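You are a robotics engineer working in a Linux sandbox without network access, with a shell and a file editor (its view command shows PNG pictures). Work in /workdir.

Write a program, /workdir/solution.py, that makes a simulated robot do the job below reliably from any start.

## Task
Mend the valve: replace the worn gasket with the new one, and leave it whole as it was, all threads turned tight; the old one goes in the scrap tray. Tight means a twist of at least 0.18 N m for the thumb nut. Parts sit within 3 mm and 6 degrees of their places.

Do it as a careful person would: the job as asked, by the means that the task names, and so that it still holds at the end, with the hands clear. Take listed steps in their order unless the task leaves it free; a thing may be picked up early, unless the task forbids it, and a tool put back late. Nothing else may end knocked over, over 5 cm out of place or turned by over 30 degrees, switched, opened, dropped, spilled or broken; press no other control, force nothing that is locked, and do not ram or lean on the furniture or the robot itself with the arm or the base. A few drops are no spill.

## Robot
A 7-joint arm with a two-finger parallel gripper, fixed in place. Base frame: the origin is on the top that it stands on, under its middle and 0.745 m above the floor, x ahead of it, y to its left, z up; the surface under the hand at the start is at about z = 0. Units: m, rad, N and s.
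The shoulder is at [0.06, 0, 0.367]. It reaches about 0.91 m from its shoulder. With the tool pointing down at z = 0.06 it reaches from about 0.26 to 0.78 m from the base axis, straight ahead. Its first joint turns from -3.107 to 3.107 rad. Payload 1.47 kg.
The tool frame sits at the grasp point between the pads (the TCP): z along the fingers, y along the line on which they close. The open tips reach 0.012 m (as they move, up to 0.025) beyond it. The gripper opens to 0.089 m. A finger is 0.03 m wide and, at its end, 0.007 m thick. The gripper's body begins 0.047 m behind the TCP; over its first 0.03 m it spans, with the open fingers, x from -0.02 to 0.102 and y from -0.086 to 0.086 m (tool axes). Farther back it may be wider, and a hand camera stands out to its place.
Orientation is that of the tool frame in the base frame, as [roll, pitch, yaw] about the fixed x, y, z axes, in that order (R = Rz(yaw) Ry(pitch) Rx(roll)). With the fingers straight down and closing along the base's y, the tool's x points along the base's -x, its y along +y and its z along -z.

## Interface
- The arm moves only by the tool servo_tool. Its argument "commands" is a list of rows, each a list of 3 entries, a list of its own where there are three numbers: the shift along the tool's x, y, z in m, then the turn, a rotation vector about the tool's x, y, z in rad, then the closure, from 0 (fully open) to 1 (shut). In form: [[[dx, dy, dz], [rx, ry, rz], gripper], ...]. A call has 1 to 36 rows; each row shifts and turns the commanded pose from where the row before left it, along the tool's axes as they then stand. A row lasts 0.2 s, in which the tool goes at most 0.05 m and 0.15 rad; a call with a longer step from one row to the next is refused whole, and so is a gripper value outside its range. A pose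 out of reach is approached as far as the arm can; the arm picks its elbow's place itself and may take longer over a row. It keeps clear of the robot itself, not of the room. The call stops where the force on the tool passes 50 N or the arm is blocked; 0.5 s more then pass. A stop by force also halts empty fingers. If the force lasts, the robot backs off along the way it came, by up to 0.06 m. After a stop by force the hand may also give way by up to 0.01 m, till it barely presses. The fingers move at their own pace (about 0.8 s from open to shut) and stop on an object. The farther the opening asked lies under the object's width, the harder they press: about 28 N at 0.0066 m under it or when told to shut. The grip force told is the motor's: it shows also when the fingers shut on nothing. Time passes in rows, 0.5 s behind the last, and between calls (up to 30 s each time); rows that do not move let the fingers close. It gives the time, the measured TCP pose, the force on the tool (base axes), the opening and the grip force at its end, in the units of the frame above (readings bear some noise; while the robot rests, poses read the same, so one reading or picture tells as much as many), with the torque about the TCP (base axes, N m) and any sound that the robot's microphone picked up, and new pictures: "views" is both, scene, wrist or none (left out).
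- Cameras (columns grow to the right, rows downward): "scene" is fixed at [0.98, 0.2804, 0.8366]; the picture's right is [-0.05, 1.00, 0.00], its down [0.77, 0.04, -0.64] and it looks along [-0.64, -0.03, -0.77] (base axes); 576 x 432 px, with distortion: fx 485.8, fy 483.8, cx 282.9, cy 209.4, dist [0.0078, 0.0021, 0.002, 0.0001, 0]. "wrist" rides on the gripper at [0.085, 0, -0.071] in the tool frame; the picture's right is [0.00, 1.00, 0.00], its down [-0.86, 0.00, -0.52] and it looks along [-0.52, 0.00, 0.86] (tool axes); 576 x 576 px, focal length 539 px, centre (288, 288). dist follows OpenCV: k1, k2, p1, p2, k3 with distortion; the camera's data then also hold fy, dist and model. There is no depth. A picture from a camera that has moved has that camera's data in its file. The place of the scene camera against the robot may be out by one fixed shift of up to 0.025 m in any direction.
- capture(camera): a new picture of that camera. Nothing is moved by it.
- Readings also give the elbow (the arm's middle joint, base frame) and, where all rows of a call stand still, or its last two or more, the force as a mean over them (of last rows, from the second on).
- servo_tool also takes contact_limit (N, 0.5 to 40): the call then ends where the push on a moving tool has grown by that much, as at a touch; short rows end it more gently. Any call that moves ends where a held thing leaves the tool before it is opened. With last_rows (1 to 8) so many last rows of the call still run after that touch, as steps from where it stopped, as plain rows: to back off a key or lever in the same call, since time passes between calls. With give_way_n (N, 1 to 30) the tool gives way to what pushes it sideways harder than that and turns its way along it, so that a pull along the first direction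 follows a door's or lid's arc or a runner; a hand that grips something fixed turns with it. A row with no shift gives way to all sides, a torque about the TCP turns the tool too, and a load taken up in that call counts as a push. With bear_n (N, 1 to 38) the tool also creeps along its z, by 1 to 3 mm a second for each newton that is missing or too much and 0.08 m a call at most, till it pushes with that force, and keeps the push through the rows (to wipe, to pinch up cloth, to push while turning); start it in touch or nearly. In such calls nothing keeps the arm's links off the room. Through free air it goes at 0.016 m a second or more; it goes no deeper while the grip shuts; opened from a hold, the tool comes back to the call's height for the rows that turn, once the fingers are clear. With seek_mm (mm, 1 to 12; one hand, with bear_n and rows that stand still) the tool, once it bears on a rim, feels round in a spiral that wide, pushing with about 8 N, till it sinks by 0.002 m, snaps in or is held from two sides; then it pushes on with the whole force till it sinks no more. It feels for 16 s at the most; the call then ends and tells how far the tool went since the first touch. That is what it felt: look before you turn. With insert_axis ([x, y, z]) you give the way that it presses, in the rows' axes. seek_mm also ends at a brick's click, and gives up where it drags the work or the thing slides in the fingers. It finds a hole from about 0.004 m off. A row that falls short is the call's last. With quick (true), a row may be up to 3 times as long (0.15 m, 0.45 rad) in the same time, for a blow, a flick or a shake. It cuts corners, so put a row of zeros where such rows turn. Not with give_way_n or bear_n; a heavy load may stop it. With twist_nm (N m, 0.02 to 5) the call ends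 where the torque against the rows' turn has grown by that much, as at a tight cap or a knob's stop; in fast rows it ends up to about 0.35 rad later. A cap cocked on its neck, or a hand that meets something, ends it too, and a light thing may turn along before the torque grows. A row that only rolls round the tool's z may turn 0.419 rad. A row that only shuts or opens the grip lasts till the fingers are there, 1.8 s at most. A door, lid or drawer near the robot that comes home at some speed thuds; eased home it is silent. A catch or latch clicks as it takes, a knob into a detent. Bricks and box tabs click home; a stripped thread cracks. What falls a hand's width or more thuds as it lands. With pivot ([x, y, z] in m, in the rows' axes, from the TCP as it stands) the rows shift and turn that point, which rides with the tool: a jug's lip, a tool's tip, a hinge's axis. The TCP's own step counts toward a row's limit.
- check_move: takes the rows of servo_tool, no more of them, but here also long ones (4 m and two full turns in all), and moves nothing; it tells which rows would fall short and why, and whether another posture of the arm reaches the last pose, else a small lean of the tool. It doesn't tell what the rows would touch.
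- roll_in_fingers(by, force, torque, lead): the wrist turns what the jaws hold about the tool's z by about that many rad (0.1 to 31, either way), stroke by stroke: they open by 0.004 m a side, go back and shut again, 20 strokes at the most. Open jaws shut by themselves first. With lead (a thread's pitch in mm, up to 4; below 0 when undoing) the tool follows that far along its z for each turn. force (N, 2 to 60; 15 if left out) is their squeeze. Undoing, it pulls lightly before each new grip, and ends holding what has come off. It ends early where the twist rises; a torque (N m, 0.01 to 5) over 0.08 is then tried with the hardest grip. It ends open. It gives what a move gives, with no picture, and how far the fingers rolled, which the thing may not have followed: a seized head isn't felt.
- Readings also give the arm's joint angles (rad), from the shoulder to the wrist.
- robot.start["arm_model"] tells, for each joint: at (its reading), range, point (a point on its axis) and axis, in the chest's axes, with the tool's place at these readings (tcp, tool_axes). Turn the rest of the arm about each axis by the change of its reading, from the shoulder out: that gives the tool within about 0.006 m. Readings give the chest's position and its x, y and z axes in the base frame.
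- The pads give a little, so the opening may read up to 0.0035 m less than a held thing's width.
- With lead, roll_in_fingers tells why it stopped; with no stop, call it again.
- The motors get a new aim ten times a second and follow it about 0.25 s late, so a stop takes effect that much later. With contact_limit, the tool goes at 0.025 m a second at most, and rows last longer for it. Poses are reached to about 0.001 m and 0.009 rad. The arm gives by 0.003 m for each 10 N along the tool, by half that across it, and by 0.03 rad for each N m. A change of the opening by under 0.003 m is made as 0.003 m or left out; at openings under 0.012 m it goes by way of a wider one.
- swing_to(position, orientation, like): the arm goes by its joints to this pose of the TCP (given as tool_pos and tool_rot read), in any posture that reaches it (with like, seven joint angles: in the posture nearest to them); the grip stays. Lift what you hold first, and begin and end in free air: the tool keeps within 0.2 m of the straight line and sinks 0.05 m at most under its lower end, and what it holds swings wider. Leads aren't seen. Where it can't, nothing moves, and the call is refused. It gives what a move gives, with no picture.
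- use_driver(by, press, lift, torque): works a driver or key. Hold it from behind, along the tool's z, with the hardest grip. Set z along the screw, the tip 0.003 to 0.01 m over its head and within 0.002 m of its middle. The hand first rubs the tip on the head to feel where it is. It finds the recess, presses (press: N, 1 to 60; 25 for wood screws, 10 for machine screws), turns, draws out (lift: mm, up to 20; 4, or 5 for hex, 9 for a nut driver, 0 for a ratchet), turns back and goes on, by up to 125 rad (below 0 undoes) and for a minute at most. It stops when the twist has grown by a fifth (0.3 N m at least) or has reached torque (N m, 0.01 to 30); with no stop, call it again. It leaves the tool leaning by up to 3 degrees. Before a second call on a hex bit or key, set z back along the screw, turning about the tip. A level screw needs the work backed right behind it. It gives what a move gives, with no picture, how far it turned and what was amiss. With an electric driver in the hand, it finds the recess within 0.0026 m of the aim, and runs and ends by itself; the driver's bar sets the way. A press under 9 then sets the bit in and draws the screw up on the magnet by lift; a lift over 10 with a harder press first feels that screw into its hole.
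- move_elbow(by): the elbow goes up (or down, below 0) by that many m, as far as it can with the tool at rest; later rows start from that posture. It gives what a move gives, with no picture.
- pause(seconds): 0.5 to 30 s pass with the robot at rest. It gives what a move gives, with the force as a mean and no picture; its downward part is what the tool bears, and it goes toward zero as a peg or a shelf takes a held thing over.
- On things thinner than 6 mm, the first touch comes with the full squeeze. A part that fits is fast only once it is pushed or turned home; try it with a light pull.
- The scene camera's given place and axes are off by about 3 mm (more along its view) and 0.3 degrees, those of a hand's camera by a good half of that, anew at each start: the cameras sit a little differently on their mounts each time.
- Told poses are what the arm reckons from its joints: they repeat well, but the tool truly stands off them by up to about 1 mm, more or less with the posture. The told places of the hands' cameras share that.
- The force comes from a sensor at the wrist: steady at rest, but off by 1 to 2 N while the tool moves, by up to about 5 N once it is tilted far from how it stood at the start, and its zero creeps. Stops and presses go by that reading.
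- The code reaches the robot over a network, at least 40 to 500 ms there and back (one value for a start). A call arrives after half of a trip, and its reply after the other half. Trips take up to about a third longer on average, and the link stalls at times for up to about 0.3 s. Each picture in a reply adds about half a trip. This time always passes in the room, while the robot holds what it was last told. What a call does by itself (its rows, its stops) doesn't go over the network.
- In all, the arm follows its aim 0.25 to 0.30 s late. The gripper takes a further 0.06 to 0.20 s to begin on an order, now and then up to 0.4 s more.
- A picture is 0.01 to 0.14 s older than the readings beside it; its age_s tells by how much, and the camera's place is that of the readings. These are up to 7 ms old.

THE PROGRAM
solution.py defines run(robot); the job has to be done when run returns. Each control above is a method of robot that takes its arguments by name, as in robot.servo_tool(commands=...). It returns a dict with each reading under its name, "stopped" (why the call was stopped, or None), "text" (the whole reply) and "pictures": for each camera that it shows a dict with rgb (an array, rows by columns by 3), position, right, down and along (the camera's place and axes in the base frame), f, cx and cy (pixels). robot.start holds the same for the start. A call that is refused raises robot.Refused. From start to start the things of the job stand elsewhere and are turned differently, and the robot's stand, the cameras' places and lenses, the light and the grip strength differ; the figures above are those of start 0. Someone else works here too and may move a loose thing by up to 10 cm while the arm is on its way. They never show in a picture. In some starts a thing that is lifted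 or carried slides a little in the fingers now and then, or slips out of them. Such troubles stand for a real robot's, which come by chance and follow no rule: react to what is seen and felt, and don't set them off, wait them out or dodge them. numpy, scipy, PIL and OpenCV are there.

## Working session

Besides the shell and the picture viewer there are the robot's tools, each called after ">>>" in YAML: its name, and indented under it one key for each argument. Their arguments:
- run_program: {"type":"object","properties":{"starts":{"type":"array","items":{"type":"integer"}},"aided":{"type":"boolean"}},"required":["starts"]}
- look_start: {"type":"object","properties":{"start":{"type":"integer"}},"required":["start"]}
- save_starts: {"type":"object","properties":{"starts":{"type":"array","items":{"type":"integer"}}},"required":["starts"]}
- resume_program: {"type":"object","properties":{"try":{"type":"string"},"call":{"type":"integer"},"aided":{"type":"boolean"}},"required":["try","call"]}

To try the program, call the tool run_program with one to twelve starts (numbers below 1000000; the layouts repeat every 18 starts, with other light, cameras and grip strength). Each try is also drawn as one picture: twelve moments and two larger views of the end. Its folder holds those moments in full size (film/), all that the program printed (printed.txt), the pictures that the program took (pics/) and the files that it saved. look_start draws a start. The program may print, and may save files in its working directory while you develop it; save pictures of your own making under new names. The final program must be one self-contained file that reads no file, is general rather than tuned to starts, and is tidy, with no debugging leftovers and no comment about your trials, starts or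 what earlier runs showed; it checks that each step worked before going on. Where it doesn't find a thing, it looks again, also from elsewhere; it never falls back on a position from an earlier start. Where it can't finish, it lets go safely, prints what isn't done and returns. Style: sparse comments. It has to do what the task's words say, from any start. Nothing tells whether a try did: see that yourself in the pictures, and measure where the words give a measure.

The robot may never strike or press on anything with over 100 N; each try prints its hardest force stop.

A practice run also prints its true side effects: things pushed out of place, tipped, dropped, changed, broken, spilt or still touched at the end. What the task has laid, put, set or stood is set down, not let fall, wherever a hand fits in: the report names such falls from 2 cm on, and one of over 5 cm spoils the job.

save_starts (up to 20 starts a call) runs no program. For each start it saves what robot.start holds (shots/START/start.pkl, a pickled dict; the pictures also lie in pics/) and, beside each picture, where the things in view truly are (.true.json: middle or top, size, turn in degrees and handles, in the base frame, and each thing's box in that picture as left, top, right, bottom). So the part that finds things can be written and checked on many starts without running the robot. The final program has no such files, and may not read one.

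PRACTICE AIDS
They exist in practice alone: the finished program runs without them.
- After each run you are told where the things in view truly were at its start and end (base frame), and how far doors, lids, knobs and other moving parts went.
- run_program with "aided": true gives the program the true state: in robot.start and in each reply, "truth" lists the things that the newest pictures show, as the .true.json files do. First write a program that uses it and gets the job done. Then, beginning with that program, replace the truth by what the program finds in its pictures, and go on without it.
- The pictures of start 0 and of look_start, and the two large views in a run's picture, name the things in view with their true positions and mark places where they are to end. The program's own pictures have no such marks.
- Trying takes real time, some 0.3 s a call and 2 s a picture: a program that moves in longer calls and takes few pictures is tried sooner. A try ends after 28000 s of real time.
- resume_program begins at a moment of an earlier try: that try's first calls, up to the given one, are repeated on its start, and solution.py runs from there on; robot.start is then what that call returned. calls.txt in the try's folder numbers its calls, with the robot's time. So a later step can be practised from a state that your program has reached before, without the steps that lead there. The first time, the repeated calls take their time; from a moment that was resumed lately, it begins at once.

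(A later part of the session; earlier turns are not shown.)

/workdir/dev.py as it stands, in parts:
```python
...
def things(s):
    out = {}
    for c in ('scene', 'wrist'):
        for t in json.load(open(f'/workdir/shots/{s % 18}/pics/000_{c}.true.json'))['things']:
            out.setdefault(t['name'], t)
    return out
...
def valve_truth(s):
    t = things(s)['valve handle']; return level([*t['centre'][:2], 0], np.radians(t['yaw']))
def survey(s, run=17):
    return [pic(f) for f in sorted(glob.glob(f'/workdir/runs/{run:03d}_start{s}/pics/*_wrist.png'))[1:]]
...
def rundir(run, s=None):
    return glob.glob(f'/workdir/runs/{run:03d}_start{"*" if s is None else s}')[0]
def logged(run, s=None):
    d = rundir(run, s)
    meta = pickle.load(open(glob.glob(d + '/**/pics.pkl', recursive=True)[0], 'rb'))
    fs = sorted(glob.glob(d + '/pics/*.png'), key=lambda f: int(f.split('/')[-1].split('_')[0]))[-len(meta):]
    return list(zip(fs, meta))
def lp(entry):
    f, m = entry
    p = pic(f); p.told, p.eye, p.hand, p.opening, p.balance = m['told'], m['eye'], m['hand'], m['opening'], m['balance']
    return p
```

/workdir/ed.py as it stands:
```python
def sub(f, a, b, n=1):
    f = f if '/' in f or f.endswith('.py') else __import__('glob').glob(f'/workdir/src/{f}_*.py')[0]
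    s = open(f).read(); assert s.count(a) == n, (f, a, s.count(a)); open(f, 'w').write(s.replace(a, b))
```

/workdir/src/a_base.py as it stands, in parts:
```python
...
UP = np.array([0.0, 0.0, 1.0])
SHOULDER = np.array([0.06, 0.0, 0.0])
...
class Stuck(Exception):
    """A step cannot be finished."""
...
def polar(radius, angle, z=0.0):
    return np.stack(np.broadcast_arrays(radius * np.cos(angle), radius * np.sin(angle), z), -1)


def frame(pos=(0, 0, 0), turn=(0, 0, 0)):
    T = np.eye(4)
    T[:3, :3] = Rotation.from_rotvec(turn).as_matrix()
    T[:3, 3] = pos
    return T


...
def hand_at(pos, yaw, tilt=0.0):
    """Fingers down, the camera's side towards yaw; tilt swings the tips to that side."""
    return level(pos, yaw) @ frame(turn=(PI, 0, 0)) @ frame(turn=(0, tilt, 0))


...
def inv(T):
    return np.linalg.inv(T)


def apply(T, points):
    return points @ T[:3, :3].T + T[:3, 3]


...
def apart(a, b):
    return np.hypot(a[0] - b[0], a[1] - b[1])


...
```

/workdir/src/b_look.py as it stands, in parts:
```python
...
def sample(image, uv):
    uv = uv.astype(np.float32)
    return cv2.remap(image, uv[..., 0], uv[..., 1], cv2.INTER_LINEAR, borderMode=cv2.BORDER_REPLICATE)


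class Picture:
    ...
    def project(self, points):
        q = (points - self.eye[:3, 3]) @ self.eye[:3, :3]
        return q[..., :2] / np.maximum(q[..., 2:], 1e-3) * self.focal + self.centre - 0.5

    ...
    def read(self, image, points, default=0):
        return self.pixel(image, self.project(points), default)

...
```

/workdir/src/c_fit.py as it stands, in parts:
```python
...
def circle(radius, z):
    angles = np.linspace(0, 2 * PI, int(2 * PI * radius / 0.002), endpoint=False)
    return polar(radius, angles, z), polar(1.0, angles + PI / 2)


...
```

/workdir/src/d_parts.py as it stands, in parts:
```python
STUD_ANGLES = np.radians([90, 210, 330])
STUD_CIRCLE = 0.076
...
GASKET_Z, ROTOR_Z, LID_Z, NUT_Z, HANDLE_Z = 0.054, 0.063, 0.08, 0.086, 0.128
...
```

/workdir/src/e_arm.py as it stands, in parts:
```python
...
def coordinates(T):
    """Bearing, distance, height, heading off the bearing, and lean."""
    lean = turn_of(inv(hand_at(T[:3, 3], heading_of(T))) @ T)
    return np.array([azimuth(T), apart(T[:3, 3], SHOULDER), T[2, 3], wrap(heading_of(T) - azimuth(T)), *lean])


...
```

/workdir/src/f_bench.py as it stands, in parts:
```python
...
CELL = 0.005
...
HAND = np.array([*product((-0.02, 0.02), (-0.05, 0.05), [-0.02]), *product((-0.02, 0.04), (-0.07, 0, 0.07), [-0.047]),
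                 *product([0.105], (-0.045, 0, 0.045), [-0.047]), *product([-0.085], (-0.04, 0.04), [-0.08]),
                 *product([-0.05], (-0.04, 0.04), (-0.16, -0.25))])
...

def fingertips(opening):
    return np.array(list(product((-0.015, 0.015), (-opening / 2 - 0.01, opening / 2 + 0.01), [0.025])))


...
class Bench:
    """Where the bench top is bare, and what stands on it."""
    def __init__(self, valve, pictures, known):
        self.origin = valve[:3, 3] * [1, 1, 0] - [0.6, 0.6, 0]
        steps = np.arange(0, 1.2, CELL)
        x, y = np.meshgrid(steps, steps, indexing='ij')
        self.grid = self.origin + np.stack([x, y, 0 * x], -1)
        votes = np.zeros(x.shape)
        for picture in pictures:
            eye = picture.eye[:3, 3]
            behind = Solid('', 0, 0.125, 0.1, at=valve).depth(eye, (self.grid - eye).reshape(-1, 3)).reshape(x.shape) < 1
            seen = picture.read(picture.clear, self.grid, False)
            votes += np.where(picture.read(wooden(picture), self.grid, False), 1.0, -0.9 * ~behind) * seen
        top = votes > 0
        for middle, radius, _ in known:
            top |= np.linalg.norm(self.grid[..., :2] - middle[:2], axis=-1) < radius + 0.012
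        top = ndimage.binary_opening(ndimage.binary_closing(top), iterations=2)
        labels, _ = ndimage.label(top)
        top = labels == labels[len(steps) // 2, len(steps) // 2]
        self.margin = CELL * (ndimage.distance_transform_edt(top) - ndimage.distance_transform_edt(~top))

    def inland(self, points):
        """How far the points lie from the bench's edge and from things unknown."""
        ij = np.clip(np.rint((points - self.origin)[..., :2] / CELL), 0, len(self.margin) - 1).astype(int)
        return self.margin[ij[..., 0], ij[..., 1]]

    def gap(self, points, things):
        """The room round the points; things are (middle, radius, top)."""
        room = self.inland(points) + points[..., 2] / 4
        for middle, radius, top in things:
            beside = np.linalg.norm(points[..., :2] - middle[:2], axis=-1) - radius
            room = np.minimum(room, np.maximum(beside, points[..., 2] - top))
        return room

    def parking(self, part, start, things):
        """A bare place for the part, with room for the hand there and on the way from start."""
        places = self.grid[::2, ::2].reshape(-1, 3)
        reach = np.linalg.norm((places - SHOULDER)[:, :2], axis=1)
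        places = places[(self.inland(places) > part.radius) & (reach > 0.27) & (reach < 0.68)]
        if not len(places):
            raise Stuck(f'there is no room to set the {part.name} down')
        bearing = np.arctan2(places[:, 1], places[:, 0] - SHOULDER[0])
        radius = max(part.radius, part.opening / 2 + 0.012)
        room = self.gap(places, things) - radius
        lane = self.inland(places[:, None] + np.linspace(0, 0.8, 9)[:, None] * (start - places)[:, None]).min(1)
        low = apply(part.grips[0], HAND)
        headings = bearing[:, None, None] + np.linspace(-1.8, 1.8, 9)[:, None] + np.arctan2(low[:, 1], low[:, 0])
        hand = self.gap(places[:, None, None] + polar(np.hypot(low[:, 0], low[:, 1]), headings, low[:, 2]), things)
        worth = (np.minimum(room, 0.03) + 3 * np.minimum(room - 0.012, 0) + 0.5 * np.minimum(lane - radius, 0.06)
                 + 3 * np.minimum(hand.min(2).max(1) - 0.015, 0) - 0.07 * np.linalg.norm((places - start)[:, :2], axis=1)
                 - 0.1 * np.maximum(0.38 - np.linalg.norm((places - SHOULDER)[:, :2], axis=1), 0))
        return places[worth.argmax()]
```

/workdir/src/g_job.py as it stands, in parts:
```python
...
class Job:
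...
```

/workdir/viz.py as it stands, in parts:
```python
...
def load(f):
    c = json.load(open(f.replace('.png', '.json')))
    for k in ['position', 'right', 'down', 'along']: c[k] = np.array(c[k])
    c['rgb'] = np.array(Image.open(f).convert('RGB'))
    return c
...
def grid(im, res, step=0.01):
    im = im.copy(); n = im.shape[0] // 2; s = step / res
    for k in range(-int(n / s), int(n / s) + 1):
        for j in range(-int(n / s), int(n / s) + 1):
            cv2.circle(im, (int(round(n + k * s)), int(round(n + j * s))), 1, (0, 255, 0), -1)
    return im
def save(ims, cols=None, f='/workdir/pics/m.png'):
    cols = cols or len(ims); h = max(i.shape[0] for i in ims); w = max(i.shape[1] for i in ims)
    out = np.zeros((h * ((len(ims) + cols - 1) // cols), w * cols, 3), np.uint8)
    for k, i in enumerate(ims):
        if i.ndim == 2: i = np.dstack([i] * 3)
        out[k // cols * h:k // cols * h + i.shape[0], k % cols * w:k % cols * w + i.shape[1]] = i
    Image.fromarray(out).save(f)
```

```bash
cd /workdir && cat src/g_job.py
```

```text
PITCH = 0.001
NUT_TURNS = 6.1
SEEN = 0.35


def viewpoint(point, distance, off=0.0):
    """A pose of the hand whose camera has the point in its middle."""
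    tilt = np.interp(apart(point, SHOULDER), [0.3, 0.85], [0, 0.85])
    hand = hand_at((0, 0, 0), azimuth(frame(point)) + off, tilt)
    return frame(point - apply(hand, LENS + distance * LENS_AXIS)) @ hand


def differ(a, b):
    """How far apart two poses are, and by what angle."""
    return np.linalg.norm(a[:3, 3] - b[:3, 3]), np.linalg.norm(turn_of(inv(a) @ b))


class Job:
    def __init__(self, robot):
        self.arm = Arm(robot)
        self.handle, self.nuts, self.lid, self.rotor, self.worn, self.new = make_parts()
        self.parts = [self.handle, *self.nuts, self.lid, self.rotor, self.worn, self.new]
        self.valve = self.tray = self.bench = self.load = None

    # Looking round

    def views(self, middle):
        """Pictures from high above, of the middle first and then of rings round it."""
        offsets = [np.zeros(3), *polar(0.2, np.arange(6) * PI / 3), *polar(0.38, np.arange(10) * PI / 5)]
        for point in middle * [1, 1, 0] + np.array(offsets):
            if 0.15 < apart(point, SHOULDER) < 0.95:
                hand = viewpoint(point, 0.45)
                hand[2, 3] = max(hand[2, 3], 0.32)
                self.travel(hand)
                yield self.arm.picture()

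    def search(self, name, spot, least, middle, pictures=()):
        """The best sighting in the given pictures, or else the first one on a look round."""
        found = max(map(spot, pictures), key=lambda found: found.quality, default=Fit(0.0, None))
        views = self.views(middle)
        while found.quality < least:
            picture = next(views, None)
            if picture is None:
                raise Stuck(f'the {name} is nowhere to be seen')
            found = spot(picture)
        return found.pose

    def survey(self):
        arm = self.arm
        scene = arm.picture('scene')
        rough = self.search('valve', spot_valve, 0.35, SHOULDER + [0.4, 0, 0], [scene])
        bearing, pictures = azimuth(rough), []
        station = SHOULDER + polar(max(apart(rough[:3, 3], SHOULDER), 0.36), bearing, 0.34)
        for heading in bearing + np.array([2.36, 0.79, -0.79, -2.36]):
            arm.move(hand_at(station + polar(0.04, heading), heading))
            pictures.append(arm.picture())
        arm.balance = (WOOD / WOOD[1] / wood_colour(pictures, rough)).astype(np.float32)
        for picture in pictures:
            picture.balance = arm.balance
        self.measure_valve(pictures, rough)
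        at = self.valve[:3, 3]
        self.tray = self.search('scrap tray', spot_tray, 0.3, at, [*pictures, scene])
        for point in (self.tray[:3, 3] + at) / 2, self.tray[:3, 3]:
            self.travel(viewpoint(point, 0.45))
            pictures.append(arm.picture())
        self.tray = self.search('scrap tray', spot_tray, 0.7, self.tray[:3, 3], pictures)
        self.new.pose = self.search('new gasket', lambda p: self.new.hunt(p, at[2], [at]), 0.5, at, pictures)
        self.bench = Bench(self.valve, pictures, self.things())
        things = self.things()
        for part in (self.lid, self.rotor, self.handle, *self.nuts):
            part.parking = self.bench.parking(part, part.home[:3, 3], things)
            things.append((part.parking, part.radius, part.height))

    def measure_valve(self, pictures, rough):
        """Finds the valve and the camera's own error together, from far and near at several headings."""
        arm, sightings = self.arm, []

        def sight(picture, guess, accuracy):
            found = locate(picture, VALVE, [guess], (0.004, 0.004, 0.002, 0, 0, 0.05))
            if found.quality > 0.55:
                sightings.append((picture, found.pose, accuracy))

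        for picture in pictures:
            spotted = spot_valve(picture)
            if spotted.quality > 0.35:
                sight(picture, spotted.pose, 0.001)
        if not sightings:
            raise Stuck('the valve could not be made out')
        valve, _ = calibrate(sightings)
        for off in (-2.1, 0.0, 2.1):
            arm.move(hand_at(valve[:3, 3] + 0.215 * UP, azimuth(valve) + off))
            sight(arm.picture(), valve, 0.0003)
        self.valve, arm.lens = calibrate(sightings)
        for picture in pictures:
            picture.eye = picture.told @ arm.lens
        seats = [HANDLE_Z * UP, *polar(STUD_CIRCLE, STUD_ANGLES, NUT_Z), LID_Z * UP, ROTOR_Z * UP, GASKET_Z * UP]
        for part, seat in zip(self.parts, seats):
            part.pose = part.home = self.valve @ frame(seat)

    def things(self, *without):
        """(middle, radius, top) of what is known to stand on the bench."""
        things = STAND + [(p.pose[:3, 3], p.radius, p.pose[2, 3] + p.height)
                          for p in self.parts if p.pose is not None and p not in without]
        if self.valve is not None:
            things += [(self.valve[:3, 3], 0.1, 0.02), (self.valve[:3, 3], 0.09, 0.098)]
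        if self.tray is not None:
            things += [(corner, 0.055, 0.022) for corner in apply(self.tray, polar(0.052, PI / 4 + np.arange(4) * PI / 2))]
        return things

    # Seeing one part

    def match(self, part, picture, guess, spread, about=None):
        found = locate(picture, part.solids + placed(BODY, inv(guess) @ self.valve), [guess], spread, about)
        pose = part.turned_like(found.pose, guess)
        if part is self.rotor:
            pose = pose @ level((0, 0, 0), rib_turn(picture, pose))
        return Fit(found.quality, pose)

    def see(self, part):
        """Looks at the part from where the hand is; tells how far it is from where it was thought."""
        found = self.match(part, self.arm.picture(), part.pose, (0.003, 0.003, 0.0005, 0, 0, 0.08))
        if found.quality < SEEN:
            return np.inf
        shift, _ = differ(found.pose, part.pose)
        part.pose = found.pose
        return shift

    def see_in_hand(self, part):
        """Measures how the part sits in the fingers."""
        picture, hand = self.arm.picture(), self.arm.pose
        pads = hand @ frame((0, 0, 0.015))
        still = self.match(part, picture, hand @ part.held, (0.001, 0.0005, 0.0007, 0.005, 0.01, 0.02), pads)
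        slid = self.match(part, picture, hand @ part.held, (0.003, 0.001, 0.004, 0.02, 0.1, 0.08), pads)
        found = slid if slid.quality > still.quality + 0.04 else still
        if found.quality > SEEN:
            part.pose, part.held = found.pose, inv(hand) @ found.pose
        return found.quality > SEEN

    def find(self, part):
        others = [p.pose[:3, 3] for p in self.parts if p is not part]
        found = self.search(part.name, lambda p: part.hunt(p, self.valve[2, 3], others), 0.5, part.pose[:3, 3])
        part.pose = part.turned_like(found, part.pose)

    # Moving parts

    def travel(self, goal):
        """Gets the hand to the goal, by way of a change of posture if the arm winds itself up."""
        with suppress(Cramped):
            self.cross(goal)
            if not self.arm.twisted:
                return
        bearing, _, _, _, *lean = coordinates(self.arm.aim)
        if self.valve is not None:
            bearing = azimuth(self.valve)
        self.arm.untwist(from_coordinates([bearing, 0.38 + 0.2 * lean[1], 0.32, 0, *lean]))
        self.cross(goal)

    def cross(self, goal):
        """Goes up, across and down, so that the hand and its load pass over everything."""
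        arm, load = self.arm, self.load
        low = np.vstack([HAND, fingertips(arm.opening)])
        if load:
            rings = polar(np.array([[0.3], [0.65], [1]]) * load.radius, np.arange(16) * PI / 8).reshape(-1, 3)
            low = np.vstack([low, apply(load.held, rings)])
        points = np.vstack([apply(T, low) - T[2, 3] * UP for T in [arm.aim, *way(arm.aim, goal, 0.02)]])
        height = max(arm.aim[2, 3], goal[2, 3])
        for middle, radius, top in self.things(load):
            over = np.linalg.norm((points - middle)[:, :2], axis=1) < radius + 0.015
            height = np.max(top + 0.018 - points[over, 2], initial=height)
        for stop in raised(arm.aim, height - arm.aim[2, 3]), raised(goal, height - goal[2, 3]), goal:
            if max(differ(arm.aim, stop)) > 0.002:
                arm.move(stop)

    def awkward(self, part, pose, grip):
        """How hard it is to hold the part at that pose by that grip."""
        hand = pose @ grip
        beside = [thing for thing in self.things(part) if apart(thing[0], pose[:3, 3]) > thing[1]]
        room = self.bench.gap(apply(hand, np.vstack([HAND, fingertips(part.opening)])), beside).min()
        return strain(hand) + 100 * max(0.012 - room, 0)

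    def best_grip(self, part, goals):
        def cost(grip):
            novel = part.habit is not None and not np.allclose(grip, part.habit)
            return self.awkward(part, part.pose, grip) + min(self.awkward(part, T, grip) for T in goals) + 0.3 * novel
        return min(part.grips, key=cost)

    def reach(self, part, goals):
        """Brings the open fingers round the part, following it if it is moved meanwhile."""
        arm = self.arm
        for _ in range(8):
            grip = self.best_grip(part, goals)
            above = part.height + 0.008 - apply(grip, fingertips(part.opening))[:, 2].min()
            arm.opening = part.opening
            self.travel(raised(part.pose @ grip, above + 0.04))
            shift = self.see(part)
            if shift < 0.006:
                arm.move(raised(part.pose @ grip, above), 0.02)
                shift = self.see(part)
            if shift < 0.002:
                if arm.glide(part.pose @ grip, 5, 0.003) or arm.glide(part.pose @ grip, 8):
                    return grip
                arm.move(raised(arm.aim, above + 0.01), 0.02)
            elif shift == np.inf:
                self.find(part)
        raise Stuck(f'the fingers would not go round the {part.name}')

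    def pick(self, part, goals):
        arm = self.arm
        for _ in range(3):
            grip = self.reach(part, goals)
            part.held = inv(arm.pose) @ part.pose
            arm.set_fingers(0.0)
            if abs(arm.width - part.width) < 0.0035 and self.see_in_hand(part):
                arm.holding, self.load = arm.width, part
                return grip
            self.release(part)
        raise Stuck(f'the {part.name} could not be gripped')

    def release(self, part):
        self.load = None
        self.arm.set_fingers(part.opening)
        self.arm.move(raised(self.arm.aim, 0.04), 0.015)

    def put(self, part, goals, lead):
        """Lowers the held part onto the handiest of the goals; tells whether it got all the way down."""
        arm = self.arm
        goal = min(goals, key=lambda T: self.awkward(part, T, inv(part.held)))
        self.travel(raised(goal @ inv(part.held), lead + 0.008))
        for nudge in [np.zeros(3), np.zeros(3), *polar(0.001, np.arange(5) * 0.8 * PI)]:
            self.see_in_hand(part)
            hand = frame(nudge) @ goal @ inv(part.held)
            arm.move(raised(hand, lead + 0.003), 0.01)
            for limit in (4, 8):
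                arm.glide(raised(hand, -0.004), limit)
                part.pose = arm.pose @ part.held
                if part.pose[2, 3] < goal[2, 3] + 0.002:
                    return True
            arm.move(raised(hand, lead + 0.008), 0.01)
        return False

    def carry(self, part, goals, lead, loosen=None):
        """Takes the part to one of the goals and lets go of it there."""
        for _ in range(5):
            try:
                at_home = part.home is not None and differ(part.pose, part.home)[0] < 0.008
                grip = self.pick(part, goals())
                if at_home and part.habit is None:
                    part.home, part.habit = part.pose, grip
                if at_home and loosen:
                    loosen(part)
                self.arm.move(raised(self.arm.aim, part.lead + 0.008 if at_home else 0.02), 0.01)
                if not self.put(part, goals(), lead):
                    raise Stuck(f'the {part.name} would not go into its place')
                self.release(part)
                return
            except Dropped:
                self.load = None
                part.pose = self.arm.pose @ part.held
                self.find(part)
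        raise Stuck(f'the {part.name} kept slipping')

    def take_off(self, part, loosen=None):
        self.carry(part, lambda: [frame(part.parking) @ T for T in turns(18)], 0.004, loosen)

    def put_on(self, part, count=1, lift=0.0):
        self.carry(part, lambda: [raised(part.home, lift) @ T for T in turns(count)], part.lead)
        self.see(part)

    # The steps

    def pull_off(self, handle):
        self.arm.follow([raised(self.arm.aim, z) for z in np.arange(0.002, 0.021, 0.002)])

    def stroke(self, nut, sense, **guards):
        """Turns the nut by as much as the wrist allows: 1 does it up, -1 undoes it."""
        arm = self.arm
        arm.opening, arm.holding = nut.opening, 0.0
        arm.roll(-sense * arm.roll_room()[sense < 0], start=hand_at(nut.pose[:3, 3] + 0.034 * UP, heading_of(arm.aim)))
        arm.trim()
        arm.opening, start = 0.0, coordinates(arm.aim)[3]
        free = arm.roll(sense * arm.roll_room()[sense > 0], PITCH, **guards)
        if arm.width < nut.width - 0.004:
            raise Dropped('the nut is not between the fingers')
        turned = coordinates(arm.aim)[3] - start
        nut.pose = raised(nut.pose, PITCH * turned / (2 * PI))
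        return free

    def unscrew(self, nut):
        arm = self.arm
        for _ in range(16):
            self.stroke(nut, -1)
            if nut.pose[2, 3] - nut.home[2, 3] > NUT_TURNS * PITCH:
                hand, nut.held = arm.aim, inv(arm.aim) @ nut.pose
                if arm.glide(raised(hand, 0.006), 6):
                    arm.holding = arm.width
                    return
                arm.glide(hand, 10)
        raise Stuck('a thumb nut would not come off')

    def screw_on(self, nut):
        arm = self.arm
        self.put_on(nut, 24, NUT_TURNS * PITCH)
        self.reach(nut, [nut.pose])
        for _ in range(16):
            step = 0.41 if nut.pose[2, 3] - nut.home[2, 3] > 1.2 * PITCH else 0.15
            if not self.stroke(nut, 1, step=step, twist_nm=0.18) and self.tighten(nut):
                self.release(nut)
                return
        raise Stuck('a thumb nut would not come tight')

    def tighten(self, nut):
        """Turns on in small steps until the twist holds; tells whether it does."""
        arm = self.arm
        if arm.roll_room()[1] < 1.5:
            arm.set_fingers(nut.opening)
            arm.roll(-1.5)
            arm.set_fingers(0.0)
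        twists = []
        while len(twists) < 18 and (len(twists) < 2 or min(twists[-2:]) < 0.27):
            arm.roll(0.07, PITCH)
            twists.append(arm.twist)
        return min(twists[-2:]) >= 0.27 or np.median(twists[-7:]) > 0.2

    def scrap(self):
        def goals():
            if self.load:
                self.travel(viewpoint(self.tray[:3, 3], 0.3))
                self.tray = self.search('scrap tray', spot_tray, 0.4, self.tray[:3, 3], [self.arm.picture()])
            return [raised(self.tray, 0.004) @ T for T in turns(18)]
        self.carry(self.worn, goals, 0.022)
        self.new.home = self.worn.home
        self.see(self.worn)

    def snap_on(self):
        arm, handle = self.arm, self.handle
        self.put_on(handle, lift=0.0007)
        top = handle.home @ hand_at((handle.height + 0.025) * UP, heading_of(inv(handle.home) @ arm.aim))
        arm.set_fingers(0.0)
        arm.glide(raised(top, -0.004), 3)
        for _ in range(3):
            arm.follow([arm.aim] * 20, bear_n=38, give_way_n=2)
            if 'snap' in arm.now['text']:
                break
        else:
            raise Stuck('the handle did not snap on')
        arm.move(raised(arm.aim, 0.04), 0.015)

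    def steps(self):
        return [('look the valve over', self.survey),
                ('pull the handle off', lambda: self.take_off(self.handle, self.pull_off)),
                *((f'undo nut {k + 1}', lambda nut=nut: self.take_off(nut, self.unscrew)) for k, nut in enumerate(self.nuts)),
                ('lift the lid off', lambda: self.take_off(self.lid)),
                ('lift the rotor out', lambda: self.take_off(self.rotor)),
                ('put the worn gasket in the scrap tray', self.scrap),
                ('fit the new gasket', lambda: self.put_on(self.new, 5)),
                ('put the rotor back', lambda: self.put_on(self.rotor)),
                ('put the lid back', lambda: self.put_on(self.lid)),
                *((f'do up nut {k + 1}', lambda nut=nut: self.screw_on(nut)) for k, nut in enumerate(self.nuts)),
                ('press the handle on', self.snap_on)]

    def withdraw(self):
        self.arm.move(raised(self.arm.aim, max(0.3 - self.arm.aim[2, 3], 0.01)))


def run(robot):
    job = Job(robot)
    steps = job.steps()
    try:
        while steps:
            steps[0][1]()
            steps.pop(0)
    except Stuck as reason:
        print(f'Stopped: {reason}. Not done: {", ".join(name for name, _ in steps)}.')
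    job.withdraw()
```

```bash
cd /workdir && cat log.py dev.py t3.py ed.py
```

```text
# ---- development log ----
import time as _time
_T = {}
def _show(T):
    return '%s %s' % (np.round(T[:3, 3] * 1000, 1).tolist(), np.round(np.degrees([T[2, 1], -T[2, 0], yaw_of(T)]), 1).tolist())
_NAMES = {'handle': 'valve handle', 'lid': 'valve lid', 'rotor': 'valve rotor'}
def _truth(part, pose):
    ts = [t for t in _T.get('now', []) if t['name'] == _NAMES.get(part.name, part.name) and 'centre' in t]
    if not ts: return ''
    t = min(ts, key=lambda t: apart(t['centre'], pose[:3, 3]))
    c = np.array(t['centre'], float)
    mine = apply(pose, np.array([0, 0, part.height / 2]))
    if part.name == 'lid': mine = mine + polar(0.014, np.radians(t['yaw'] + 90))
    dy = np.degrees(wrap(yaw_of(pose) - np.radians(t['yaw']), 2 * PI / 5 if part.fold == 5 else 2 * PI)) if part.fold else 0
    return '| true %s yaw %s tilt %s err %s dyaw %.1f' % (t['centre'], t['yaw'], t['tilt'], np.round((mine - c) * 1000, 1).tolist(), dy)
class _Robot:
    def __init__(self, robot): self._r = robot; self.n = 0
    def __getattr__(self, name):
        f = getattr(self._r, name)
        if name in ('start', 'Refused'): return f
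        def call(**kw):
            self.n += 1; _T['n'] = self.n
            o = f(**kw)
            if 'time_s' in o: _T['t'] = o['time_s']
            if name == 'capture' and 'truth' in o: _T['now'] = o['truth']
            heard = [l for l in o['text'].split('\n') if 'heard' in l]
            heard += [l for l in o['text'].split('\n') if 'out of reach' in l]
            if name == 'swing_to': _p('SWING', o['joint angles'])
            if name != 'capture' and (o.get('stopped') or heard):
                _p('   ', name, {k: v for k, v in kw.items() if k != 'commands'}, 'z', o['tool_pos'][2], 'F', o['force'], 'T', o['wrist_torque'][2], 'w', o['gripper_width'], heard, (o.get('stopped') or '').replace('the force on the tool changed by as much as was asked', 'touch').replace('the commanded pose', 'cp')[:90])
            return o
        return call
def _p(*a): print('%3d %6.1f' % (_T.get('n', 0), _T.get('t', 0)), *a)
def _hook(cls, name, before=None, after=None):
    f = getattr(cls, name, None)
    if f is None: return
    def g(self, *a, **k):
        if before: before(self, *a, **k)
        r = f(self, *a, **k)
        if after: after(self, r, *a, **k)
        return r
    setattr(cls, name, g)
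_PICS = []
def _pic(s, p, *a, **k):
    p.index = len(_PICS)
    _PICS.append(dict(n=_T['n'], told=p.told, eye=p.eye, hand=p.hand, opening=p.opening, balance=p.balance, truth=_T.get('now'), matches=[]))
_hook(Arm, 'picture', after=_pic)
def _m(self, r, part, picture, *a, **k):
    _T.setdefault('q', []).append(round(float(r.quality), 2)); _T['pic'] = picture.index
    _PICS[picture.index]['matches'].append((part.name, a, tuple(r), self.valve))
def _q(): return '#%d %s' % (_T.get('pic', 0), _T.pop('q', []))
_hook(Job, 'match', after=_m)
_hook(Job, 'see', after=lambda s, r, part, *a, **k: _p('  see', part.name, _q(), 'shift %.1f' % (r * 1000), _show(part.pose), _truth(part, part.pose)))
def _ih(s, part): _T['held'] = part.held
_hook(Job, 'see_in_hand', before=_ih, after=lambda s, r, part: _p('  hand', part.name, _q(), 'chg', _show(inv(_T['held']) @ part.held), 'w', s.arm.width, s.arm.now['grip_force'], _truth(part, part.pose)))
_hook(Job, 'find', before=lambda s, part, *a, **k: _p('FIND', part.name), after=lambda s, r, part, *a, **k: _p('  found', _show(part.pose), _truth(part, part.pose)))
_hook(Job, 'carry', before=lambda s, part, *a, **k: _p('CARRY', part.name))
_hook(Job, 'put', after=lambda s, r, part, *a, **k: _p('  put', r, _show(part.pose), 'home', part.home is not None and _show(part.home), 'q', s.arm.now['joint angles']))
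_hook(Job, 'survey', after=lambda s, r: _p('valve', _show(s.valve), 'lens', np.round(s.arm.lens[:3, 3] * 1000, 1), np.round(turn_of(s.arm.lens) * 1000, 1), 'tray', _show(s.tray), 'new', _show(s.new.pose), 'park', [np.round(apply(inv(s.valve), p.parking)[:2], 2).tolist() for p in s.parts[:6]]))
def _tw(s, r, angle, *a, **k):
    if abs(angle) < 0.2: _T.setdefault('tw', []).append(s.twist)
_hook(Arm, 'roll', after=_tw)
_hook(Job, 'tighten', after=lambda s, r, nut: _p('  tighten', r, _T.pop('tw', []), 'z', round(nut.pose[2, 3] - nut.home[2, 3], 4), 'w', s.arm.width))
_hook(Arm, 'untwist', before=lambda s, st: _p('UNTWIST', s.now['joint angles'], np.round(coordinates(s.aim), 2)))
_hook(Job, 'travel', after=lambda s, r, g: _p('    at', np.round(coordinates(g)[[0, 1, 2, 3, 5]], 2), np.round(s.arm.now['joint angles'], 2)))
_run = run
def run(robot):
    t0 = _time.process_time()
    try:
        _run(_Robot(robot))
    finally:
        import pickle; pickle.dump(_PICS, open('pics.pkl', 'wb'))
    _p('END cpu', round(_time.process_time() - t0))
import glob, json, pickle, sys, time
import numpy as np, cv2
from PIL import Image
SRC = sorted(glob.glob('/workdir/src/[a-z]_*.py'))
for f in SRC:
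    exec(compile(open(f).read(), f, 'exec'))
from viz import save, gam
MOUNT = np.eye(4); MOUNT[:3] = np.array([[0, 1, 0], [-0.856, 0, -0.517], [-0.517, 0, 0.856], [0.085, 0, -0.071]]).T
def pic(f, opening=0.0888):
    c = json.load(open(f.replace('.png', '.json')))
    c['rgb'] = np.array(Image.open(f).convert('RGB'))
    p = Picture(c)
    if 'wrist' in f: p.hand, p.opening = p.told @ inv(MOUNT), opening
    return p
def rp(run, n, opening=0.0888):
    return pic(glob.glob(f'/workdir/runs/{run:03d}_*/pics/{n:03d}_wrist.png')[0], opening)
def things(s):
    out = {}
    for c in ('scene', 'wrist'):
        for t in json.load(open(f'/workdir/shots/{s % 18}/pics/000_{c}.true.json'))['things']:
            out.setdefault(t['name'], t)
    return out
def show(T): return np.round(T[:3, 3] * 1000, 1).tolist(), np.round(np.degrees([T[2, 1], -T[2, 0], yaw_of(T)]), 1).tolist()
def valve_truth(s):
    t = things(s)['valve handle']; return level([*t['centre'][:2], 0], np.radians(t['yaw']))
def survey(s, run=17):
    return [pic(f) for f in sorted(glob.glob(f'/workdir/runs/{run:03d}_start{s}/pics/*_wrist.png'))[1:]]
def overlay(p, solids, T, zoom=2, size=None, g=0.7):
    pts, n, col = outline(p, solids, T)
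    uv = p.project(apply(T, pts))
    im = cv2.resize(gam(p.rgb, g), None, fx=zoom, fy=zoom, interpolation=cv2.INTER_CUBIC)
    for q in (uv + 0.5) * zoom - 0.5:
        cv2.circle(im, (int(round(q[0] * 16)), int(round(q[1] * 16))), 16, (0, 255, 0), -1, cv2.LINE_AA, 4)
    if size and len(uv):
        c = np.clip(((uv.min(0) + uv.max(0)) / 2 * zoom).astype(int), size // 2, np.array(im.shape[1::-1]) - size // 2)
        im = im[c[1] - size // 2:c[1] + size // 2, c[0] - size // 2:c[0] + size // 2]
    return im
def rundir(run, s=None):
    return glob.glob(f'/workdir/runs/{run:03d}_start{"*" if s is None else s}')[0]
def logged(run, s=None):
    d = rundir(run, s)
    meta = pickle.load(open(glob.glob(d + '/**/pics.pkl', recursive=True)[0], 'rb'))
    fs = sorted(glob.glob(d + '/pics/*.png'), key=lambda f: int(f.split('/')[-1].split('_')[0]))[-len(meta):]
    return list(zip(fs, meta))
def lp(entry):
    f, m = entry
    p = pic(f); p.told, p.eye, p.hand, p.opening, p.balance = m['told'], m['eye'], m['hand'], m['opening'], m['balance']
    return p


_hook(Job, 'survey', after=lambda s, r: __import__('pickle').dump(dict(valve=s.valve, tray=s.tray, new=s.new.pose, lens=s.arm.lens, balance=s.arm.balance), open('survey.pkl', 'wb')))
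Job.steps = lambda self: [('look', self.survey)]
def sub(f, a, b, n=1):
    f = f if '/' in f or f.endswith('.py') else __import__('glob').glob(f'/workdir/src/{f}_*.py')[0]
    s = open(f).read(); assert s.count(a) == n, (f, a, s.count(a)); open(f, 'w').write(s.replace(a, b))
```

```bash
cd /workdir && ls; ls runs | tail -25; ls runs/025_start0; cat viz.py mont.py
```

```text
__pycache__
all.txt
dev.py
ed.py
good1.py
kin.py
lib.py
log.py
mk.sh
mont.py
pics
runs
shots
solution.py
src
start0
t1.py
t2.py
t3.py
viz.py
021_start15
022_start15
023_start15
024_start0
024_start17
024_start5
024_start8
025_start0
025_start1
025_start10
025_start11
025_start2
025_start3
025_start4
025_start5
025_start6
025_start7
025_start8
025_start9
026_start12
026_start13
026_start14
026_start15
026_start16
026_start17
calls.txt
film
film.png
pics
pics.pkl
printed.txt
solution.py
survey.pkl
import json, glob, numpy as np, cv2
from PIL import Image
def load(f):
    c = json.load(open(f.replace('.png', '.json')))
    for k in ['position', 'right', 'down', 'along']: c[k] = np.array(c[k])
    c['rgb'] = np.array(Image.open(f).convert('RGB'))
    return c
def pics(run, cam='wrist'): return sorted(glob.glob(glob.glob(f'/workdir/runs/{run:03d}_*')[0] + f'/pics/*_{cam}.png'))
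def proj(c, P):
    d = np.asarray(P) - c['position']
    z = d @ c['along']
    return np.stack([c['cx'] + c['f'] * (d @ c['right']) / z, c['cy'] + c.get('fy', c['f']) * (d @ c['down']) / z], -1)
def ortho(c, ctr, half, res):
    n = int(round(half / res)); a = np.arange(-n, n + 1) * res
    X, Y = np.meshgrid(ctr[0] + a, ctr[1] - a)
    uv = proj(c, np.stack([X, Y, np.full_like(X, ctr[2])], -1)).astype(np.float32)
    return cv2.remap(c['rgb'], uv[..., 0], uv[..., 1], cv2.INTER_CUBIC)
def gam(im, g=0.6): return (255 * (im / 255.0) ** g).astype(np.uint8)
def grid(im, res, step=0.01):
    im = im.copy(); n = im.shape[0] // 2; s = step / res
    for k in range(-int(n / s), int(n / s) + 1):
        for j in range(-int(n / s), int(n / s) + 1):
            cv2.circle(im, (int(round(n + k * s)), int(round(n + j * s))), 1, (0, 255, 0), -1)
    return im
def save(ims, cols=None, f='/workdir/pics/m.png'):
    cols = cols or len(ims); h = max(i.shape[0] for i in ims); w = max(i.shape[1] for i in ims)
    out = np.zeros((h * ((len(ims) + cols - 1) // cols), w * cols, 3), np.uint8)
    for k, i in enumerate(ims):
        if i.ndim == 2: i = np.dstack([i] * 3)
        out[k // cols * h:k // cols * h + i.shape[0], k % cols * w:k % cols * w + i.shape[1]] = i
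    Image.fromarray(out).save(f)
import sys
from PIL import Image
out=sys.argv[1]; cols=int(sys.argv[2]); sc=float(sys.argv[3]); fs=sys.argv[4:]
ims=[Image.open(f).convert('RGB') for f in fs]
w=max(i.width for i in ims); h=max(i.height for i in ims)
W,H=int(w*sc),int(h*sc)
im=Image.new('RGB',(W*cols,H*((len(ims)+cols-1)//cols)))
for k,i in enumerate(ims): im.paste(i.resize((int(i.width*sc),int(i.height*sc)),Image.LANCZOS),((k%cols)*W,(k//cols)*H))
im.save(out)
```

```bash
cd /workdir && cat > park.py <<'EOF'
exec(open('/workdir/dev.py').read())
class R: start = dict(tool_pos=[0,0,0], tool_rot=[0,0,0], gripper_width=0.08)
def job_of(s):
    run = 25 if s < 12 else 26
    S = pickle.load(open(rundir(run, s) + '/survey.pkl', 'rb'))
    L = logged(run, s)
    ps = [lp(e) for e in L if 'wrist' in e[0]]
    ps = [p for p in ps if p.hand[2, 3] > 0.25]
    for p in ps: p.eye, p.balance = p.told @ S['lens'], S['balance']
    j = Job(R); j.valve, j.tray, j.new.pose = S['valve'], S['tray'], S['new']
    seats = [HANDLE_Z * UP, *polar(STUD_CIRCLE, STUD_ANGLES, NUT_Z), LID_Z * UP, ROTOR_Z * UP, GASKET_Z * UP]
    for part, seat in zip(j.parts, seats): part.pose = part.home = j.valve @ frame(seat)
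    return j, ps
def draw(j, ps, s):
    b = j.bench
    acc = np.zeros(b.grid.shape, np.float32); n = np.zeros(b.grid.shape[:2])
    for p in ps[::-1]:
        uv = p.project(b.grid); seen = p.read(p.clear, b.grid, False)
        acc += sample(p.smooth, uv) * seen[..., None]; n += seen
    im = (acc / np.maximum(n, 1)[..., None]).astype(np.uint8)
    im = cv2.resize(im, None, fx=2, fy=2)
    def px(P): return tuple(np.rint((np.asarray(P)[:2] - b.origin[:2])[::-1] / CELL * 2).astype(int).tolist())
    cs, _ = cv2.findContours(cv2.resize((b.margin > 0).astype(np.uint8), None, fx=2, fy=2), cv2.RETR_LIST, cv2.CHAIN_APPROX_NONE)
    cv2.drawContours(im, cs, -1, (0, 255, 0), 1)
    for m, r, t in j.things(): cv2.circle(im, px(m), int(r / CELL * 2), (255, 255, 255), 1)
    for p, c in zip(j.parts[:6], [(0, 0, 255), (255, 255, 0), (255, 255, 0), (255, 255, 0), (0, 0, 0), (255, 0, 255)]):
        cv2.circle(im, px(p.parking), int(p.radius / CELL * 2), c, 2)
    cv2.circle(im, px(SHOULDER), 4, (255, 0, 0), -1)
    V = valve_truth(s)
    cv2.line(im, px(apply(V, np.array([-.6, -.225, 0]))), px(apply(V, np.array([.6, -.225, 0]))), (255, 0, 0), 1)
    im = np.ascontiguousarray(im[::-1, ::-1][20:-20, 20:-20])
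    cv2.putText(im, str(s), (5, 20), 0, 0.7, (255, 255, 255), 2)
    return im
if __name__ == '__main__':
    ims = []
    for s in map(int, sys.argv[1:]):
        j, ps = job_of(s)
        t0 = time.process_time()
        j.bench = Bench(j.valve, ps, j.things())
        things_ = j.things()
        for part in (j.lid, j.rotor, j.handle, *j.nuts):
            part.parking = j.bench.parking(part, part.home[:3, 3], things_)
            things_.append((part.parking, part.radius, part.height))
        print(s, len(ps), '%.1fs' % (time.process_time() - t0), 'valve', np.round(coordinates(hand_at(j.valve[:3, 3], 0))[:2], 2), [np.round(apply(inv(j.valve), p.parking)[:2], 2).tolist() for p in j.parts[:6]])
        ims.append(draw(j, ps, s))
    save(ims, 3)
EOF
python3 park.py 0 1 2 3 4 5 6 7 8
```

```text
0 6 1.3s valve [0.85 0.41] [[-0.14, -0.11], [-0.12, 0.13], [0.27, 0.02], [-0.21, 0.18], [-0.31, 0.3], [0.18, 0.02]]
1 6 1.2s valve [1.13 0.38] [[0.28, -0.12], [-0.16, 0.09], [-0.08, -0.14], [0.18, 0.28], [0.17, 0.13], [0.13, -0.13]]
2 6 1.6s valve [1.13 0.38] [[0.04, 0.17], [0.23, 0.2], [-0.23, 0.14], [0.06, -0.16], [0.2, -0.08], [-0.11, 0.14]]
3 6 1.6s valve [1.03 0.32] [[0.04, -0.17], [0.25, -0.05], [0.23, -0.16], [0.23, 0.16], [0.37, -0.14], [0.18, 0.05]]
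4 6 1.3s valve [1.   0.36] [[-0.18, 0.16], [0.24, -0.03], [0.08, -0.16], [-0.27, 0.21], [0.18, 0.09], [0.32, -0.11]]
5 6 1.4s valve [-0.81  0.26] [[0.15, 0.11], [0.23, 0.09], [0.38, 0.22], [0.3, 0.22], [0.35, -0.13], [0.14, -0.11]]
6 6 1.4s valve [0.86 0.36] [[0.24, 0.2], [0.23, 0.06], [-0.11, -0.14], [0.3, -0.2], [0.2, -0.09], [0.14, 0.11]]
7 6 1.5s valve [1.04 0.32] [[0.11, -0.15], [0.28, 0.21], [0.37, -0.07], [0.31, -0.23], [0.17, 0.11], [0.28, -0.13]]
8 6 1.6s valve [0.34 0.25] [[0.29, -0.1], [-0.02, 0.17], [-0.09, 0.19], [0.22, -0.03], [-0.26, 0.31], [0.17, 0.06]]
```

View /workdir/pics/m.png

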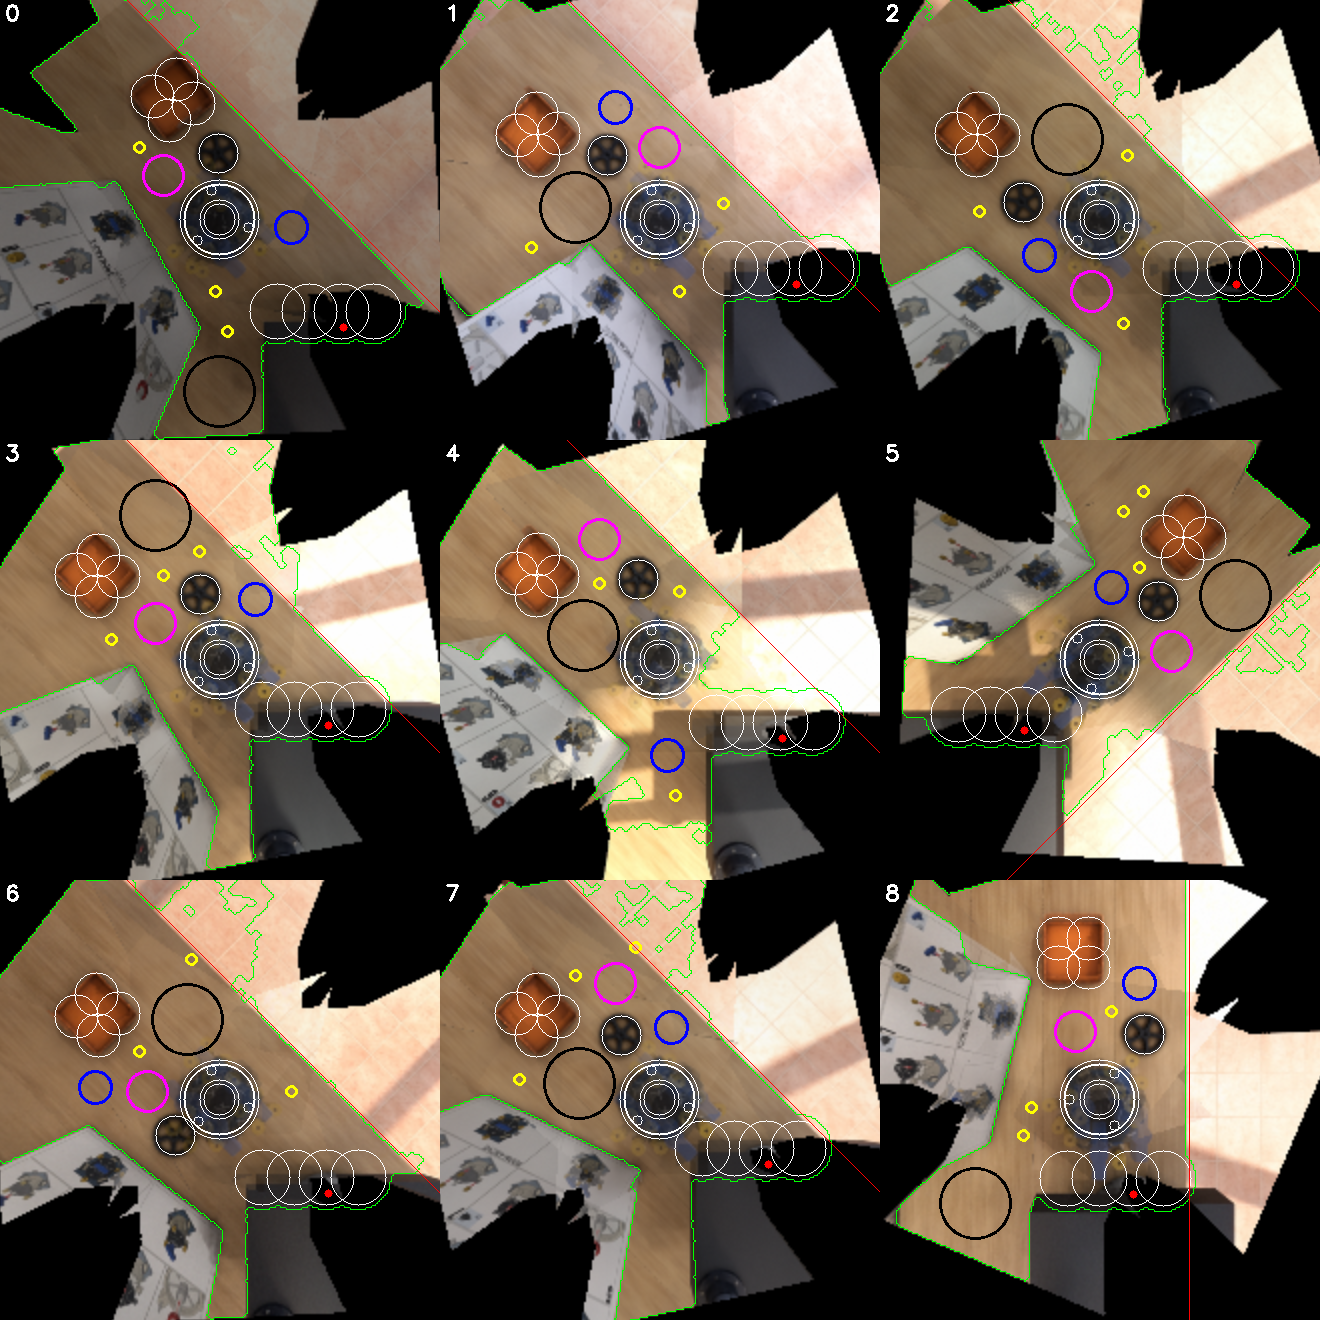

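```bash
cd /workdir && python3 - <<'EOF'
from ed import sub
sub('f', '''        top = votes > 0
''', '''        top = (votes > 0) & ~beyond_edge(x, y, np.sign(votes))
''')
sub('f', '''def fingertips(opening):''', '''def beyond_edge(x, y, wood):
    """The cells past the longest straight border between wood (1) and no wood (-1)."""
    best, band = (0, np.zeros(x.shape, bool)), np.repeat([-1, 1], 8)
    for angle in np.radians(np.arange(0, 360, 1.5)):
        along = (x * np.cos(angle) + y * np.sin(angle)) / CELL
        bins = (along - along.min()).astype(int)
        profile = np.bincount(bins.ravel(), wood.ravel())
        step = np.convolve(profile, band, 'same') * (np.cumsum(profile[::-1])[::-1] < 0)
        if step.max() > best[0]:
            best = step.max(), bins >= step.argmax()
    return best[1]


def fingertips(opening):''')
s = open('src/f_bench.py').read()
s = s[:s.index("        places = self.grid[::2")] + '''        places = self.grid[::2, ::2].reshape(-1, 3)
        places = places[(self.inland(places) > part.radius) & (abs(apart(places.T, SHOULDER) - 0.48) < 0.2)]
        if not len(places):
            raise Stuck(f'there is no room to set the {part.name} down')
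        bearing = np.arctan2(places[:, 1], places[:, 0] - SHOULDER[0])
        radius = max(part.radius, part.opening / 2 + 0.012)
        room = self.gap(places, things) - radius
        lane = self.inland(places[:, None] + np.linspace(0, 0.8, 9)[:, None] * (start - places)[:, None]).min(1)
        low = apply(part.grips[0], HAND)
        headings = bearing[:, None, None] + np.linspace(-1.8, 1.8, 9)[:, None] + np.arctan2(low[:, 1], low[:, 0])
        hand = self.gap(places[:, None, None] + polar(np.hypot(low[:, 0], low[:, 1]), headings, low[:, 2]), things)
        worth = (np.minimum(room, 0.025) + 3 * np.minimum(room - 0.012, 0) + 0.5 * np.minimum(lane - radius, 0.06)
                 + 3 * np.minimum(hand.min(2).max(1) - 0.015, 0) - 0.05 * apart(places.T, start)
                 - 0.1 * np.maximum(0.38 - apart(places.T, SHOULDER), 0) - 0.3 * np.maximum(abs(bearing) - 1.3, 0))
        return places[worth.argmax()]
'''
open('src/f_bench.py', 'w').write(s)
EOF
python3 park.py 0 1 2 3 4 5 6 7 8 && cp pics/m.png pics/m1.png && python3 park.py 9 10 11 12 13 14 15 16 17
```

```text
0 6 1.3s valve [0.85 0.41] [[-0.13, 0.11], [0.27, 0.02], [0.01, -0.16], [0.26, 0.06], [-0.14, -0.13], [0.18, 0.02]]
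1 6 1.2s valve [1.13 0.38] [[0.28, -0.12], [-0.07, -0.16], [0.03, -0.16], [0.19, 0.26], [0.17, 0.13], [0.13, -0.11]]
2 6 1.6s valve [1.13 0.38] [[0.06, 0.16], [0.32, -0.15], [0.07, -0.16], [0.23, 0.05], [0.2, -0.08], [0.23, 0.21]]
3 6 1.4s valve [1.03 0.32] [[0.04, -0.17], [0.25, -0.05], [0.22, -0.16], [0.34, -0.28], [0.36, -0.13], [0.17, 0.04]]
4 6 1.3s valve [1.   0.36] [[0.08, -0.16], [0.24, -0.03], [0.06, 0.16], [0.2, -0.03], [0.18, 0.09], [0.31, -0.1]]
5 6 1.4s valve [-0.81  0.26] [[0.15, 0.11], [0.23, 0.09], [0.38, 0.21], [0.3, 0.21], [0.3, -0.12], [0.14, -0.11]]
6 6 1.5s valve [0.86 0.36] [[0.23, 0.19], [0.23, 0.06], [0.08, -0.16], [0.31, -0.14], [0.2, -0.07], [0.14, 0.11]]
7 6 1.5s valve [1.04 0.32] [[0.11, -0.14], [0.3, 0.21], [0.02, -0.16], [0.24, 0.01], [0.17, 0.11], [0.3, -0.1]]
8 6 1.6s valve [0.34 0.25] [[-0.08, 0.16], [0.4, -0.09], [0.02, 0.17], [0.43, -0.14], [0.18, 0.08], [0.29, -0.1]]
9 6 1.4s valve [-0.62  0.26] [[0.12, -0.13], [0.17, -0.03], [0.31, 0.21], [0.23, -0.01], [0.17, 0.11], [0.36, -0.11]]
10 6 1.5s valve [0.97 0.41] [[0.11, -0.14], [-0.15, 0.08], [0.27, -0.14], [-0.04, -0.16], [0.18, 0.09], [-0.13, -0.11]]
11 6 1.2s valve [-0.26  0.46] [[0.21, 0.13], [-0.33, -0.15], [-0.07, -0.16], [0.23, 0.22], [-0.2, -0.08], [0.14, -0.11]]
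12 6 1.2s valve [1.12 0.38] [[0.09, -0.16], [0.23, 0.16], [0.23, -0.01], [0.16, -0.16], [0.28, -0.13], [0.19, 0.06]]
13 17 1.7s valve [1.09 0.43] [[0.27, -0.11], [0.09, -0.15], [0.25, -0.03], [0.15, -0.16], [0.18, 0.09], [-0.13, -0.13]]
14 6 1.1s valve [1.03 0.32] [[0.23, 0.18], [0.37, -0.06], [0.23, 0.1], [0.29, 0.25], [0.26, -0.12], [0.1, -0.14]]
15 6 1.7s valve [0.19 0.45] [[-0.14, -0.11], [0.22, 0.01], [-0.21, 0.27], [0.1, -0.15], [-0.17, 0.13], [0.15, 0.09]]
16 6 1.2s valve [1.18 0.33] [[0.06, -0.16], [0.22, 0.11], [0.23, -0.06], [0.27, 0.2], [0.35, -0.12], [0.18, 0.01]]
17 6 1.2s valve [1.18 0.33] [[0.2, 0.08], [0.1, -0.16], [0.24, 0.17], [0.29, 0.19], [0.2, -0.07], [0.36, -0.11]]
```

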